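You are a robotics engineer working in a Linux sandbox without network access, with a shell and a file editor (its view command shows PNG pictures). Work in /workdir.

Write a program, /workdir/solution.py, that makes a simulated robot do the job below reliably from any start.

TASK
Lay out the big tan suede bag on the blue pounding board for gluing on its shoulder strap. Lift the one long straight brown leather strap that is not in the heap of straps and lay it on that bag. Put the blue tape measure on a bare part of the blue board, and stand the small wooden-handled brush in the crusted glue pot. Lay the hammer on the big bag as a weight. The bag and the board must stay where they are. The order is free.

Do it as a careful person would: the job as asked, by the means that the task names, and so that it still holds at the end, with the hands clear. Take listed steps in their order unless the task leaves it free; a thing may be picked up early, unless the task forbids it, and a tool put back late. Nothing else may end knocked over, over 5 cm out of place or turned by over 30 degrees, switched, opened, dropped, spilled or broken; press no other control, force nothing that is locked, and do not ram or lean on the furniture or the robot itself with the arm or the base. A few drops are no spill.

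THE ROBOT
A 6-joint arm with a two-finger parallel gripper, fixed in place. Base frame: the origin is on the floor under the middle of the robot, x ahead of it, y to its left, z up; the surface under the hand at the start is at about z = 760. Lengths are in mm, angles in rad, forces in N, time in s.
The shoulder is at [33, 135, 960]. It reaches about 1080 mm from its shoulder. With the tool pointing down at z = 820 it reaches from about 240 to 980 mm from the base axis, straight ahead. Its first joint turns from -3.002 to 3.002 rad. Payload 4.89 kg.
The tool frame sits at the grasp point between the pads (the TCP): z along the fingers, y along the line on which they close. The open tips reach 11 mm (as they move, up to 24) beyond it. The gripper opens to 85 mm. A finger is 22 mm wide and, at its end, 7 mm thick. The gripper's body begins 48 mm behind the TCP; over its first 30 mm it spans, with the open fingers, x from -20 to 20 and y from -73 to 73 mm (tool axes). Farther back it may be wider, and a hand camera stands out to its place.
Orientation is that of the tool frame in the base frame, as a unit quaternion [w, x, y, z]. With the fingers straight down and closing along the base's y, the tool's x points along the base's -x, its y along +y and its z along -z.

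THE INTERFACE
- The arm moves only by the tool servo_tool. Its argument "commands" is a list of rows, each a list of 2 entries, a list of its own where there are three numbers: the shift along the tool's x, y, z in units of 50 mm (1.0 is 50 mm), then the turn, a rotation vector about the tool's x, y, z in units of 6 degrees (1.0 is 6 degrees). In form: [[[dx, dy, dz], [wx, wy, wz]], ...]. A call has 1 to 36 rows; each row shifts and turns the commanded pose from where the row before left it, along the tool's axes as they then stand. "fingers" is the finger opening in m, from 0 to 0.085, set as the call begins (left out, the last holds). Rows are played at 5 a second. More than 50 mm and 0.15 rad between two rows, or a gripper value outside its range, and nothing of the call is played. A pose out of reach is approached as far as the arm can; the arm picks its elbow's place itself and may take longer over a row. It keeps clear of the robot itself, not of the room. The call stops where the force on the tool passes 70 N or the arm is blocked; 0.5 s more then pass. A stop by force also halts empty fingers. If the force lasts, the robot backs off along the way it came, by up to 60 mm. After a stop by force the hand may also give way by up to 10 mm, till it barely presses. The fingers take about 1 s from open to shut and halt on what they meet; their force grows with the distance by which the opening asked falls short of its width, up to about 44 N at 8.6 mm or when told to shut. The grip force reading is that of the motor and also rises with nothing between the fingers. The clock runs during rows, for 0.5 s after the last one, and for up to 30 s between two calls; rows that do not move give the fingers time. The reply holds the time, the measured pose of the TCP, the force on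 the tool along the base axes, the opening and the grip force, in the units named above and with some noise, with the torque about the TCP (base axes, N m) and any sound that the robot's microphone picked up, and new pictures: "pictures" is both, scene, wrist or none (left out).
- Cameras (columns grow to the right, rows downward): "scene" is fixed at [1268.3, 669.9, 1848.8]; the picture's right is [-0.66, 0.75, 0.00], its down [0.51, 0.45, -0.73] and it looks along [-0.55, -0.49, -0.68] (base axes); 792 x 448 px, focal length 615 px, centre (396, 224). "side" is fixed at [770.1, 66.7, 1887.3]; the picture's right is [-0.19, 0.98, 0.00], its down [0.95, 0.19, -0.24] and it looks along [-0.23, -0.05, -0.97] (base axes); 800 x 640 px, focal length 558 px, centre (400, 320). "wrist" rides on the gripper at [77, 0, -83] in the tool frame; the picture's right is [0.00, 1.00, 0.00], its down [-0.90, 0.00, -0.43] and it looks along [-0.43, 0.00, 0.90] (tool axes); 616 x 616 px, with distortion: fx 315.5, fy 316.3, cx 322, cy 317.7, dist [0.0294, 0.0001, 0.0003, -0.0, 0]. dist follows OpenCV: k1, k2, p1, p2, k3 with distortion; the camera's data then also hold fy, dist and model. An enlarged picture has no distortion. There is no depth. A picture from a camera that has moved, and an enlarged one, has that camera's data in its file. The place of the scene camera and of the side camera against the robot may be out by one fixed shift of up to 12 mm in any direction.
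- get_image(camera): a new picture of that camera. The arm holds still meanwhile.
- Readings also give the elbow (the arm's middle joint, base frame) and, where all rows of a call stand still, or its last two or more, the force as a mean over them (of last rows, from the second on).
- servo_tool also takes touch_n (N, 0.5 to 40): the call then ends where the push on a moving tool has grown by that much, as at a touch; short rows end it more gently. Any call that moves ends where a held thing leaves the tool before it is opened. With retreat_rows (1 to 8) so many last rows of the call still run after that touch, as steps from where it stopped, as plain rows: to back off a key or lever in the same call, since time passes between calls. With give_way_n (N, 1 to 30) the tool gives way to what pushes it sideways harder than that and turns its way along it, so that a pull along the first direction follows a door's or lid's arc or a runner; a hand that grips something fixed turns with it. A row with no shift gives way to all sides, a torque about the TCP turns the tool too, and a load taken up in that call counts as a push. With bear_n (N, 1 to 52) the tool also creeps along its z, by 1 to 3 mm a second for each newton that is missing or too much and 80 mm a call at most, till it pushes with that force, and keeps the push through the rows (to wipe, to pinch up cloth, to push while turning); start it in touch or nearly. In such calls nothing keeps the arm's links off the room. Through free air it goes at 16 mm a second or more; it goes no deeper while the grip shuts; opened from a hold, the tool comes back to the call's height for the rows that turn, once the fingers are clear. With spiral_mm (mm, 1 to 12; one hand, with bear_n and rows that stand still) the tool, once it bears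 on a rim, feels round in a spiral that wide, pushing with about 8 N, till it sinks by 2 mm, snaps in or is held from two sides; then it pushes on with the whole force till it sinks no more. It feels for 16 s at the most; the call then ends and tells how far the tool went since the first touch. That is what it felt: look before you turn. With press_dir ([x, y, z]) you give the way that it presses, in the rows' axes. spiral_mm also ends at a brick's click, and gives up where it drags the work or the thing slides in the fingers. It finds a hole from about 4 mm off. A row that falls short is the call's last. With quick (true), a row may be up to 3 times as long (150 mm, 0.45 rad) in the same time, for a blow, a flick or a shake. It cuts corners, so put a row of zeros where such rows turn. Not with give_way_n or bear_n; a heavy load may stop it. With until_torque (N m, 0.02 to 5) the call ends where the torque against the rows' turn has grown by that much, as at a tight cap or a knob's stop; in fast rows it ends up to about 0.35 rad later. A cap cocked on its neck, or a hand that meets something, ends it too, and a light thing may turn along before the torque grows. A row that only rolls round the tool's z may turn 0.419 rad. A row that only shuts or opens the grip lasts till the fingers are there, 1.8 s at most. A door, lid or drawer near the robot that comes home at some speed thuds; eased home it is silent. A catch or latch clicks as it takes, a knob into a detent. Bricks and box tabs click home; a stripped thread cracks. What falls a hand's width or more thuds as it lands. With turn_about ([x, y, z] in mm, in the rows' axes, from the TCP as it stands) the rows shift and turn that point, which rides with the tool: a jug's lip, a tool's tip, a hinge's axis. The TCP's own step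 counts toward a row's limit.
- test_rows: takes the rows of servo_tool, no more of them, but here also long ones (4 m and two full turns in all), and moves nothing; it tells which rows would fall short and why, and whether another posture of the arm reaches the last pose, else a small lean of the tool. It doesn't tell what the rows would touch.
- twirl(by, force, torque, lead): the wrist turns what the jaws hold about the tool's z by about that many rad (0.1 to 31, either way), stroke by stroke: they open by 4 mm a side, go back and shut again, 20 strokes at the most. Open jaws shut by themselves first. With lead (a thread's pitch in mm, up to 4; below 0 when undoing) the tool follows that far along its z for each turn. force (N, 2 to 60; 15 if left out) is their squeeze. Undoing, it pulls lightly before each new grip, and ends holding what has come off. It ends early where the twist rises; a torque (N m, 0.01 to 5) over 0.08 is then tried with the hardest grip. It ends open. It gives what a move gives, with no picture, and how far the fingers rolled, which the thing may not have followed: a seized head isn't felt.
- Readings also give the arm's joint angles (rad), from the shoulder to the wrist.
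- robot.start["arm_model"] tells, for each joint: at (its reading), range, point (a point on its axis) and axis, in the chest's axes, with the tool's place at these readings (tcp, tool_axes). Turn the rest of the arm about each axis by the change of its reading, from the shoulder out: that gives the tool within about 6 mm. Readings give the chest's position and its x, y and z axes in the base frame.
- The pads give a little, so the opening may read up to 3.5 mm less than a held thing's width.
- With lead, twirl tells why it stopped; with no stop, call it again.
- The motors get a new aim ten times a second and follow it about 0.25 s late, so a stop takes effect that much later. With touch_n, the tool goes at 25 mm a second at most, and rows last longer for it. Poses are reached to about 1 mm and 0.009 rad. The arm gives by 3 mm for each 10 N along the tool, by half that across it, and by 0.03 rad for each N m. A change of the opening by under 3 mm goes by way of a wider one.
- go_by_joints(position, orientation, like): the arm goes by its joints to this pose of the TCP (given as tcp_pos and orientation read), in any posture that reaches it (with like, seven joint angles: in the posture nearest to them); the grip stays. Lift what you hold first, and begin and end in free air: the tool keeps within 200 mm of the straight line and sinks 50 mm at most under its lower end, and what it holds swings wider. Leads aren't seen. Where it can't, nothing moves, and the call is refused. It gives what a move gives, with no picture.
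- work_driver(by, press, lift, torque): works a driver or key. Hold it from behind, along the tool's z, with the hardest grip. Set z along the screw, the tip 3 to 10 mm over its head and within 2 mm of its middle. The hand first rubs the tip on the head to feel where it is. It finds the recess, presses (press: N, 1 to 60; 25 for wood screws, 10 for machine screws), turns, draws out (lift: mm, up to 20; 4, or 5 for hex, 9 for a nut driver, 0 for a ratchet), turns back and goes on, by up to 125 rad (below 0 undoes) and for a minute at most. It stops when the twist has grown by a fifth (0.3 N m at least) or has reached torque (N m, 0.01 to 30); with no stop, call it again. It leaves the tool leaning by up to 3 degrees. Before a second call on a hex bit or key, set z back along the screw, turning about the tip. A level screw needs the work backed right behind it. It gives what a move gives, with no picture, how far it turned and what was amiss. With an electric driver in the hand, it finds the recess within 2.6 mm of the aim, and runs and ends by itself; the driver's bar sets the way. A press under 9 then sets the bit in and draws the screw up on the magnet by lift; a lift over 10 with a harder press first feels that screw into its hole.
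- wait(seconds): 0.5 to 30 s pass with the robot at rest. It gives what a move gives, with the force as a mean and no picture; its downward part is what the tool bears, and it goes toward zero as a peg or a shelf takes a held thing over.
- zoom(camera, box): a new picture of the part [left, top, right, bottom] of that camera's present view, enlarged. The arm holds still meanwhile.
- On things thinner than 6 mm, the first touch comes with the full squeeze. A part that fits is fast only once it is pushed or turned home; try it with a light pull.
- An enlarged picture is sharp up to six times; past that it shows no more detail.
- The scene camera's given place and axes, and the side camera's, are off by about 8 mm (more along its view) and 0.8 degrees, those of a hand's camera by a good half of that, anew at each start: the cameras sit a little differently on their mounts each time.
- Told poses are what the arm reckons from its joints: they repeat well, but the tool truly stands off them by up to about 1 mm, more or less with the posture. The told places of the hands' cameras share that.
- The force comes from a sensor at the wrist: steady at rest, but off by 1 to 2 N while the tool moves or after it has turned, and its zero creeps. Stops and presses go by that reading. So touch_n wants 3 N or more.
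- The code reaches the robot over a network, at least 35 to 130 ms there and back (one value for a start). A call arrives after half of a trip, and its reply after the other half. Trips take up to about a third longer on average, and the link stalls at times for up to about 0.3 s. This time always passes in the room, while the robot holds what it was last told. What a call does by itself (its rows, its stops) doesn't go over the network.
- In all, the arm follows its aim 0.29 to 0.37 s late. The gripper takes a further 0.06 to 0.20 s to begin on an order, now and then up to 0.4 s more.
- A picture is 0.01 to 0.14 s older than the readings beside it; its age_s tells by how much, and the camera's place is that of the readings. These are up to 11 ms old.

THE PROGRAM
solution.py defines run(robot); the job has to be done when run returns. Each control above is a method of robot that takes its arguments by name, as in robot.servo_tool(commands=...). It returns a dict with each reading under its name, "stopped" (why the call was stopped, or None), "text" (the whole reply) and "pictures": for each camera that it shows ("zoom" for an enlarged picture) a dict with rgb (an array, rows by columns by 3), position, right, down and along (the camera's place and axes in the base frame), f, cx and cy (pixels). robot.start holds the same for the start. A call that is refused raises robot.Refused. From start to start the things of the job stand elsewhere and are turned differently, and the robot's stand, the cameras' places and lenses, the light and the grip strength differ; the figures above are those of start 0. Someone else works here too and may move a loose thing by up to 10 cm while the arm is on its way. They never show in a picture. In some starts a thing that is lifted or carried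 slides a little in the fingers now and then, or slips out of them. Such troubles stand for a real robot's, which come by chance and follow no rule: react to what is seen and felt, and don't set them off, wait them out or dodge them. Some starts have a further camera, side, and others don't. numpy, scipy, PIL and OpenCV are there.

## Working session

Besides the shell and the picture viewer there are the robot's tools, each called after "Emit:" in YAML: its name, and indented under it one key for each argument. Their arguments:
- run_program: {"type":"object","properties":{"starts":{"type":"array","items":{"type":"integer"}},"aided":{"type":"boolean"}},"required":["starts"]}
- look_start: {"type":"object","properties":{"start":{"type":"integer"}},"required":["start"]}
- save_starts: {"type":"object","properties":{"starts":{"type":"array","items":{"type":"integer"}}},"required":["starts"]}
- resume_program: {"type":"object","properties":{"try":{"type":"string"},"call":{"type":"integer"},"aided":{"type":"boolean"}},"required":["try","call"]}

Start 0 reads:
clock: 0.0
tcp_pos: [446.7, 213.0, 1078.9]
orientation: [0.002, 0.001, 1.0, 0.0]
ft_force: [0.0, 0.0, 0.0]
torque: [0.0, 0.0, 0.0]
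gripper_width: 85.3
grip_force: 0.1
joint angles: [0.195, -0.159, 0.0, 1.881, 1.726, 1.573, 0.197]
elbow: [-6.9, -6.1, 1379.9]
chest position: [0.1, -0.0, 960.1]
chest axes: [[1.0, 0.0, 0.0], [0.0, 1.0, 0.0], [0.0, 0.0, 1.0]]
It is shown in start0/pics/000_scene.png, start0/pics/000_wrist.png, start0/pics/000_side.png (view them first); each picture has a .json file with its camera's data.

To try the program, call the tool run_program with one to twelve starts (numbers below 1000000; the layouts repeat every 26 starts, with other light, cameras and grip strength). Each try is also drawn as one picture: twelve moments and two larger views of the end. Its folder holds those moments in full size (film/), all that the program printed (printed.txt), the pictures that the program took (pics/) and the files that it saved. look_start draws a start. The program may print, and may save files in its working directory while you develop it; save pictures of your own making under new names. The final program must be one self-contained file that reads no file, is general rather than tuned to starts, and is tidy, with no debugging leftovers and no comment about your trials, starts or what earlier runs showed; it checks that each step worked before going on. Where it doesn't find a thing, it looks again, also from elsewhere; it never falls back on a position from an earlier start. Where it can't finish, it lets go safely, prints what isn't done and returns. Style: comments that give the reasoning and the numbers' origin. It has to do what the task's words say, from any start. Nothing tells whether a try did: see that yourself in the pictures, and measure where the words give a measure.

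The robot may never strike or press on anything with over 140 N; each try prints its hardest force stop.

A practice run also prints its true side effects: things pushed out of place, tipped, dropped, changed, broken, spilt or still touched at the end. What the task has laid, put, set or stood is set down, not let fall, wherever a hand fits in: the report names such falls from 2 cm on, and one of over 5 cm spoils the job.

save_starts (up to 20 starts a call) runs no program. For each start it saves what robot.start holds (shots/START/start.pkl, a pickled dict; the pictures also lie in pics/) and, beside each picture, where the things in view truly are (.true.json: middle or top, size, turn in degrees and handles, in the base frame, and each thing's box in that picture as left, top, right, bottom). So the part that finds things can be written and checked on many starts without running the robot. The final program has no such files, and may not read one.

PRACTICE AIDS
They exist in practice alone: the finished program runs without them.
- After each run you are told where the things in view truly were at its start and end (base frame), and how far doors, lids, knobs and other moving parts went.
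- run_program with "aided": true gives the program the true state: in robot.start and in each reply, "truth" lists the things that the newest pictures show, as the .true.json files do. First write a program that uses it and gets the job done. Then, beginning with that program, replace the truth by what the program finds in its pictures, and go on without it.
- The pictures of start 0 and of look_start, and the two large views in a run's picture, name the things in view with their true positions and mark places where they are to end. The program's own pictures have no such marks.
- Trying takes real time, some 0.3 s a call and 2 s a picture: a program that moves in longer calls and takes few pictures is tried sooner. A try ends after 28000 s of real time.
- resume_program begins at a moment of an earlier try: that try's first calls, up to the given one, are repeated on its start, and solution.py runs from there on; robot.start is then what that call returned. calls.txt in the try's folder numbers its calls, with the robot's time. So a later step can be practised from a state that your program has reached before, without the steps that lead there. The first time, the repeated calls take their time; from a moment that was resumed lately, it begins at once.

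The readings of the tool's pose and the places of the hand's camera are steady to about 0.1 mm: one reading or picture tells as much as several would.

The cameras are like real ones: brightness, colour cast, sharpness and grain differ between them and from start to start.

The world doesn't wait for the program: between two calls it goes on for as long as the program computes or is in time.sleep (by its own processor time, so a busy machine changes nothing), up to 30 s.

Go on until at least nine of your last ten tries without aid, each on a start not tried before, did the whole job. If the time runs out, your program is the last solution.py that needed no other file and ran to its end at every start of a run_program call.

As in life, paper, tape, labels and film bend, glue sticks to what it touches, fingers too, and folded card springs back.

```bash
cd /workdir; ls -laR . | head -50; cat start0/pics/*.json; nproc; free -g; python3 -c "import cv2, scipy, numpy, sys; print(sys.version, cv2.__version__, scipy.__version__, numpy.__version__)"; pip list 2>/dev/null
```

```text
.:
total 16
drwxr-xr-x  4 agent agent 4096 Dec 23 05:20 .
drwxr-xr-x 22 root  root  4096 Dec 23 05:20 ..
drwxr-xr-x  2 agent agent 4096 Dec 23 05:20 pics
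drwxr-xr-x  3 agent agent 4096 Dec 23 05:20 start0

./pics:
total 8
drwxr-xr-x 2 agent agent 4096 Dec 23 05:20 .
drwxr-xr-x 4 agent agent 4096 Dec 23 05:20 ..

./start0:
total 12
drwxr-xr-x 3 agent agent 4096 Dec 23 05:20 .
drwxr-xr-x 4 agent agent 4096 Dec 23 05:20 ..
drwxr-xr-x 2 agent agent 4096 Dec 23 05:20 pics

./start0/pics:
total 2004
drwxr-xr-x 2 agent agent   4096 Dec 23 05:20 .
drwxr-xr-x 3 agent agent   4096 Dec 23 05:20 ..
-rw-r--r-- 1 agent agent    194 Jan  1  1970 000_scene.json
-rw-r--r-- 1 agent agent 576762 Jan  1  1970 000_scene.png
-rw-r--r-- 1 agent agent    194 Jan  1  1970 000_side.json
-rw-r--r-- 1 agent agent 899060 Jan  1  1970 000_side.png
-rw-r--r-- 1 agent agent    269 Jan  1  1970 000_wrist.json
-rw-r--r-- 1 agent agent 551789 Jan  1  1970 000_wrist.png
{"position": [1268.3, 669.9, 1848.8], "right": [-0.6618, 0.7497, 0.0], "down": [0.5097, 0.45, -0.7333], "along": [-0.5497, -0.4853, -0.6799], "f": 615.4, "cx": 396.0, "cy": 224.0, "age_s": 0.07}{"position": [770.1, 66.7, 1887.3], "right": [-0.1945, 0.9809, 0.0], "down": [0.9527, 0.189, -0.2379], "along": [-0.2334, -0.0463, -0.9713], "f": 557.5, "cx": 400.0, "cy": 320.0, "age_s": 0.088}{"position": [369.3, 212.3, 1160.5], "right": [0.002, 1.0, -0.0007], "down": [0.9011, -0.0015, 0.4337], "along": [0.4337, -0.0015, -0.9011], "f": 315.5, "cx": 322.0, "cy": 317.7, "fy": 316.3, "dist": [0.0294, 0.0001, 0.0003, -0.0, 0], "model": "radial", "age_s": 0.046}2
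               total        used        free      shared  buff/cache   available
Mem:               3           0           3           0           0           3
Swap:              0           0           0
3.13.15 (main, Aug  5 2026, 12:25:43) [GCC 15.3.0] 4.12.0 1.16.1 2.3.5
```

View /workdir/start0/pics/000_scene.png

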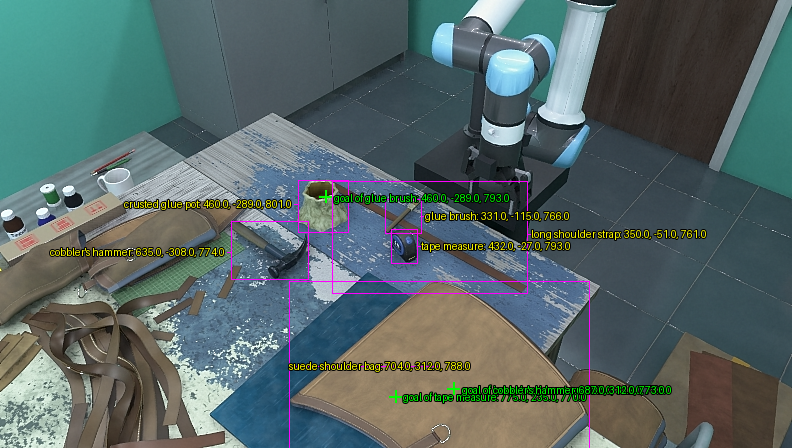

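View /workdir/start0/pics/000_wrist.png

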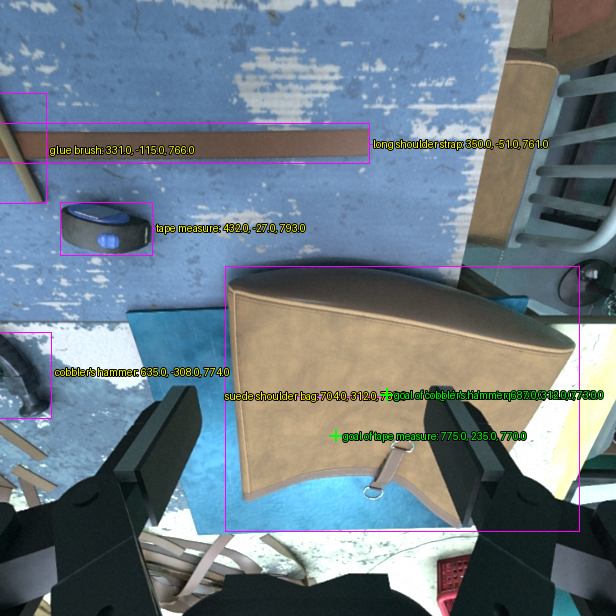

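View /workdir/start0/pics/000_side.png

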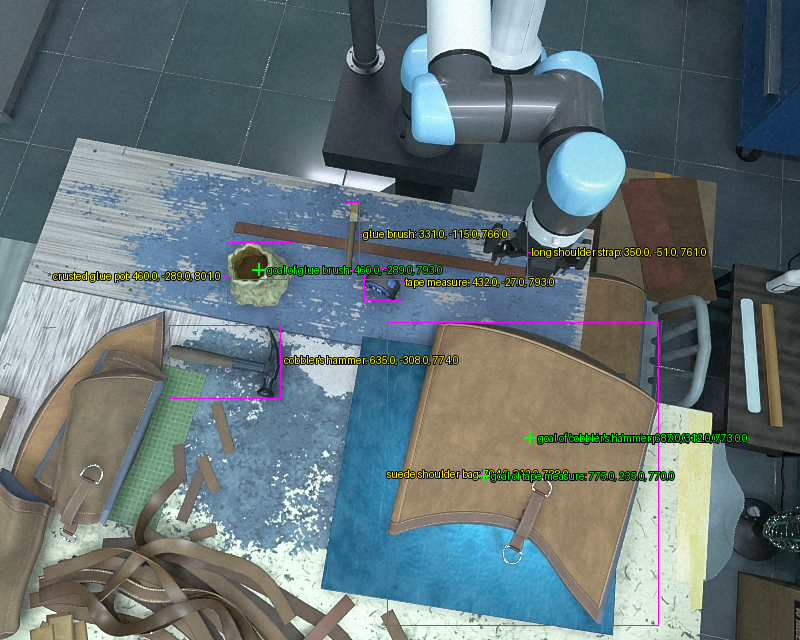

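Emit:
save_starts:
  starts: [0,1,2,3,4,5,6,7,8,9,10,11,12,13,14,15,16,17,18,19]

```text
shots/0: start.pkl, pics/000_scene.true.json, pics/000_wrist.true.json, pics/000_side.true.json
shots/1: start.pkl, pics/000_scene.true.json, pics/000_wrist.true.json, pics/000_side.true.json
shots/2: start.pkl, pics/000_scene.true.json, pics/000_wrist.true.json, pics/000_side.true.json
shots/3: start.pkl, pics/000_scene.true.json, pics/000_wrist.true.json, pics/000_side.true.json
shots/4: start.pkl, pics/000_scene.true.json, pics/000_wrist.true.json, pics/000_side.true.json
shots/5: start.pkl, pics/000_scene.true.json, pics/000_wrist.true.json, pics/000_side.true.json
shots/6: start.pkl, pics/000_scene.true.json, pics/000_wrist.true.json, pics/000_side.true.json
shots/7: start.pkl, pics/000_scene.true.json, pics/000_wrist.true.json, pics/000_side.true.json
shots/8: start.pkl, pics/000_scene.true.json, pics/000_wrist.true.json, pics/000_side.true.json
shots/9: start.pkl, pics/000_scene.true.json, pics/000_wrist.true.json, pics/000_side.true.json
shots/10: start.pkl, pics/000_scene.true.json, pics/000_wrist.true.json, pics/000_side.true.json
shots/11: start.pkl, pics/000_scene.true.json, pics/000_wrist.true.json, pics/000_side.true.json
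shots/12: start.pkl, pics/000_scene.true.json, pics/000_wrist.true.json, pics/000_side.true.json
shots/13: start.pkl, pics/000_scene.true.json, pics/000_wrist.true.json, pics/000_side.true.json
shots/14: start.pkl, pics/000_scene.true.json, pics/000_wrist.true.json, pics/000_side.true.json
shots/15: start.pkl, pics/000_scene.true.json, pics/000_wrist.true.json, pics/000_side.true.json
shots/16: start.pkl, pics/000_scene.true.json, pics/000_wrist.true.json, pics/000_side.true.json
shots/17: start.pkl, pics/000_scene.true.json, pics/000_wrist.true.json, pics/000_side.true.json
shots/18: start.pkl, pics/000_scene.true.json, pics/000_wrist.true.json, pics/000_side.true.json
shots/19: start.pkl, pics/000_scene.true.json, pics/000_wrist.true.json, pics/000_side.true.json
```

```bash
cd /workdir; ls shots/0 shots/0/pics; cat shots/0/pics/000_side.true.json; echo; cat shots/0/pics/000_wrist.true.json; echo; python3 -c "
import pickle
s=pickle.load(open('shots/0/start.pkl','rb'))
for k,v in s.items():
    if k=='pictures':
        for c,p in v.items(): print(c,{a:(b if a!='rgb' else b.shape) for a,b in p.items()})
    else: print(k,repr(v))
"
```

```text
shots/0:
pics
start.pkl

shots/0/pics:
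000_scene.json
000_scene.png
000_scene.true.json
000_side.json
000_side.png
000_side.true.json
000_wrist.json
000_wrist.png
000_wrist.true.json
{"time_s": 0.0, "things": [{"name": "long shoulder strap", "centre": [350.0, -51.0, 761.0], "corners": [[371.0, -370.0, 761.0], [355.0, 269.0, 761.0], [329.0, 269.0, 761.0], [345.0, -371.0, 761.0]], "top_z": 765.0, "own_corners": [[329.0, 269.0, 761.0], [345.0, -371.0, 761.0], [371.0, -370.0, 761.0], [355.0, 269.0, 761.0]], "lies_open": 1.0, "box": [233, 221, 527, 279]}, {"name": "suede shoulder bag", "centre": [704.0, 312.0, 788.0], "corners": [[988.0, 489.0, 777.0], [574.0, 552.0, 788.0], [495.0, 103.0, 785.0], [909.0, 79.0, 778.0]], "top_z": 852.0, "box": [387, 322, 658, 625]}, {"name": "tape measure", "centre": [432.0, -27.0, 793.0], "size": [72.0, 32.0, 67.0], "yaw": 73.0, "tilt": 1, "foot_top_z": [760.0, 827.0], "box": [364, 268, 401, 300]}, {"name": "pounding board", "top": [775.0, 235.0, 770.0], "size": [520.0, 464.0], "yaw": -87.0}, {"name": "glue brush", "centre": [331.0, -115.0, 766.0], "size": [156.0, 17.0, 7.0], "yaw": -173.0, "tilt": 6, "foot_top_z": [761.0, 771.0], "box": [345, 202, 359, 270]}, {"name": "crusted glue pot", "centre": [460.0, -289.0, 801.0], "size": [132.0, 132.0, 83.0], "yaw": -104.0, "tilt": 0, "foot_top_z": [760.0, 843.0], "box": [227, 242, 293, 307]}, {"name": "cobbler's hammer", "centre": [635.0, -308.0, 774.0], "size": [229.0, 142.0, 35.0], "yaw": -90.0, "tilt": 2, "foot_top_z": [753.0, 795.0], "box": [169, 325, 280, 398]}]}
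{"time_s": 0.0, "things": [{"name": "long shoulder strap", "centre": [350.0, -51.0, 761.0], "corners": [[371.0, -370.0, 761.0], [355.0, 269.0, 761.0], [329.0, 269.0, 761.0], [345.0, -371.0, 761.0]], "top_z": 765.0, "own_corners": [[329.0, 269.0, 761.0], [345.0, -371.0, 761.0], [371.0, -370.0, 761.0], [355.0, 269.0, 761.0]], "lies_open": 1.0, "box": [-5, 123, 369, 163]}, {"name": "suede shoulder bag", "centre": [704.0, 312.0, 788.0], "corners": [[988.0, 489.0, 777.0], [574.0, 552.0, 788.0], [495.0, 103.0, 785.0], [909.0, 79.0, 778.0]], "top_z": 852.0, "box": [225, 266, 579, 531]}, {"name": "tape measure", "centre": [432.0, -27.0, 793.0], "size": [72.0, 32.0, 67.0], "yaw": 73.0, "tilt": 1, "foot_top_z": [760.0, 827.0], "box": [60, 202, 152, 255]}, {"name": "pounding board", "top": [775.0, 235.0, 770.0], "size": [520.0, 464.0], "yaw": -87.0}, {"name": "glue brush", "centre": [331.0, -115.0, 766.0], "size": [156.0, 17.0, 7.0], "yaw": -173.0, "tilt": 6, "foot_top_z": [761.0, 771.0], "box": [-6, 93, 46, 203]}, {"name": "crusted glue pot", "centre": [460.0, -289.0, 801.0], "size": [132.0, 132.0, 83.0], "yaw": -104.0, "tilt": 0, "foot_top_z": [760.0, 843.0]}, {"name": "cobbler's hammer", "centre": [635.0, -308.0, 774.0], "size": [229.0, 142.0, 35.0], "yaw": -90.0, "tilt": 2, "foot_top_z": [753.0, 795.0], "box": [-3, 332, 51, 418]}]}
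stopped None
text 'clock: 0.0\ntcp_pos: [446.7, 213.0, 1078.9]\norientation: [0.002, 0.001, 1.0, 0.0]\nft_force: [0.0, 0.0, 0.0]\ntorque: [0.0, 0.0, 0.0]\ngripper_width: 85.3\ngrip_force: 0.1\njoint angles: [0.195, -0.159, 0.0, 1.881, 1.726, 1.573, 0.197]\nelbow: [-6.9, -6.1, 1379.9]\nchest position: [0.1, -0.0, 960.1]\nchest axes: [[1.0, 0.0, 0.0], [0.0, 1.0, 0.0], [0.0, 0.0, 1.0]]'
clock 0.0
tcp_pos [446.7, 213.0, 1078.9]
orientation [0.002, 0.001, 1.0, 0.0]
ft_force [0.0, 0.0, 0.0]
torque [0.0, 0.0, 0.0]
gripper_width 85.3
grip_force 0.1
joint angles [0.195, -0.159, 0.0, 1.881, 1.726, 1.573, 0.197]
elbow [-6.9, -6.1, 1379.9]
chest position [0.1, -0.0, 960.1]
chest axes [[1.0, 0.0, 0.0], [0.0, 1.0, 0.0], [0.0, 0.0, 1.0]]
scene {'position': array([1268.3,  669.9, 1848.8]), 'right': array([-0.6618,  0.7497,  0.    ]), 'down': array([ 0.5097,  0.45  , -0.7333]), 'along': array([-0.5497, -0.4853, -0.6799]), 'f': 615.4, 'cx': 396.0, 'cy': 224.0, 'age_s': 0.07, 'rgb': (448, 792, 3)}
wrist {'position': array([ 369.3,  212.3, 1160.5]), 'right': array([ 2.e-03,  1.e+00, -7.e-04]), 'down': array([ 0.9011, -0.0015,  0.4337]), 'along': array([ 0.4337, -0.0015, -0.9011]), 'f': 315.5, 'cx': 322.0, 'cy': 317.7, 'fy': 316.3, 'dist': array([ 0.0294,  0.0001,  0.0003, -0.    ,  0.    ]), 'model': 'radial', 'age_s': 0.046, 'rgb': (616, 616, 3)}
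side {'position': array([ 770.1,   66.7, 1887.3]), 'right': array([-0.1945,  0.9809,  0.    ]), 'down': array([ 0.9527,  0.189 , -0.2379]), 'along': array([-0.2334, -0.0463, -0.9713]), 'f': 557.5, 'cx': 400.0, 'cy': 320.0, 'age_s': 0.088, 'rgb': (640, 800, 3)}
arm_model {'at': [0.19583, -0.159, 0.0, 1.88129, 1.72526, 1.57184, 0.19687], 'range': [[-2.96706, 2.96706], [-1.65806, 1.95477], [0.0, 0.0], [0.03491, 2.86234], [-1.15192, 4.76475], [-2.96706, 2.96706], [-3.05433, 3.05433]], 'point': [[60.0, 0.0, 0.0], [33.1, 135.4, 0.0], [33.1, 135.4, 0.0], [-7.3, -6.2, 419.6], [372.8, 69.2, 360.5], [348.0, 193.8, 360.5], [446.4, 213.2, 260.8]], 'axis': [[0.0, 0.0, 1.0], [-0.1946, 0.9809, 0.0], [0.0, 0.0, 0.0], [-0.1946, 0.9809, 0.0], [0.1946, -0.9809, 0.0], [-0.9809, -0.1946, -0.0029], [0.0031, -0.0005, -1.0]], 'slides': [False, False, False, False, False, False, False], 'tcp': [446.9, 213.1, 118.7], 'tool_axes': [[-1.0, 0.001, -0.0031], [0.001, 1.0, -0.0005], [0.0031, -0.0005, -1.0]]}
```

Emit:
save_starts:
  starts: [20,21,22,23,24,25,26,27,28,29,30,31,32,33,34,35,36,37,38,39]

```text
shots/20: start.pkl, pics/000_scene.true.json, pics/000_wrist.true.json, pics/000_side.true.json
shots/21: start.pkl, pics/000_scene.true.json, pics/000_wrist.true.json, pics/000_side.true.json
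shots/22: start.pkl, pics/000_scene.true.json, pics/000_wrist.true.json, pics/000_side.true.json
shots/23: start.pkl, pics/000_scene.true.json, pics/000_wrist.true.json, pics/000_side.true.json
shots/24: start.pkl, pics/000_scene.true.json, pics/000_wrist.true.json, pics/000_side.true.json
shots/25: start.pkl, pics/000_scene.true.json, pics/000_wrist.true.json, pics/000_side.true.json
shots/26: start.pkl, pics/000_scene.true.json, pics/000_wrist.true.json, pics/000_side.true.json
shots/27: start.pkl, pics/000_scene.true.json, pics/000_wrist.true.json, pics/000_side.true.json
shots/28: start.pkl, pics/000_scene.true.json, pics/000_wrist.true.json, pics/000_side.true.json
shots/29: start.pkl, pics/000_scene.true.json, pics/000_wrist.true.json, pics/000_side.true.json
shots/30: start.pkl, pics/000_scene.true.json, pics/000_wrist.true.json, pics/000_side.true.json
shots/31: start.pkl, pics/000_scene.true.json, pics/000_wrist.true.json, pics/000_side.true.json
shots/32: start.pkl, pics/000_scene.true.json, pics/000_wrist.true.json, pics/000_side.true.json
shots/33: start.pkl, pics/000_scene.true.json, pics/000_wrist.true.json, pics/000_side.true.json
shots/34: start.pkl, pics/000_scene.true.json, pics/000_wrist.true.json, pics/000_side.true.json
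shots/35: start.pkl, pics/000_scene.true.json, pics/000_wrist.true.json, pics/000_side.true.json
shots/36: start.pkl, pics/000_scene.true.json, pics/000_wrist.true.json, pics/000_side.true.json
shots/37: start.pkl, pics/000_scene.true.json, pics/000_wrist.true.json, pics/000_side.true.json
shots/38: start.pkl, pics/000_scene.true.json, pics/000_wrist.true.json, pics/000_side.true.json
shots/39: start.pkl, pics/000_scene.true.json, pics/000_wrist.true.json, pics/000_side.true.json
```

```bash
cd /workdir; mkdir -p v; cat > mont.py <<'E'
import cv2, numpy as np, sys, os
def mont(files, out, cols, w=None, labels=None):
    ims=[]
    for i,f in enumerate(files):
        im=cv2.imread(f) if isinstance(f,str) else f
        if im is None: im=np.zeros((100,100,3),np.uint8)
        if w: im=cv2.resize(im,(w,int(im.shape[0]*w/im.shape[1])),interpolation=cv2.INTER_AREA)
        im=im.copy()
        if labels: cv2.putText(im,str(labels[i]),(5,20),0,0.7,(0,0,255),2)
        ims.append(im)
    H=max(i.shape[0] for i in ims); W=max(i.shape[1] for i in ims)
    rows=(len(ims)+cols-1)//cols
    M=np.zeros((rows*H,cols*W,3),np.uint8)
    for k,im in enumerate(ims):
        M[k//cols*H:k//cols*H+im.shape[0],k%cols*W:k%cols*W+im.shape[1]]=im
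    cv2.imwrite(out,M)
E
python3 -c "
from mont import *
for a in (0,9,18):
    r=list(range(a,a+9))
    mont([f'shots/{i}/pics/000_side.png' for i in r],f'v/side{a}.png',3,640,r)
r=list(range(12))
mont([f'shots/{i}/pics/000_scene.png' for i in r],f'v/scene.png',3,640,r)
"; ls shots/*/pics/000_side.png | wc -l
```

```text
40
```

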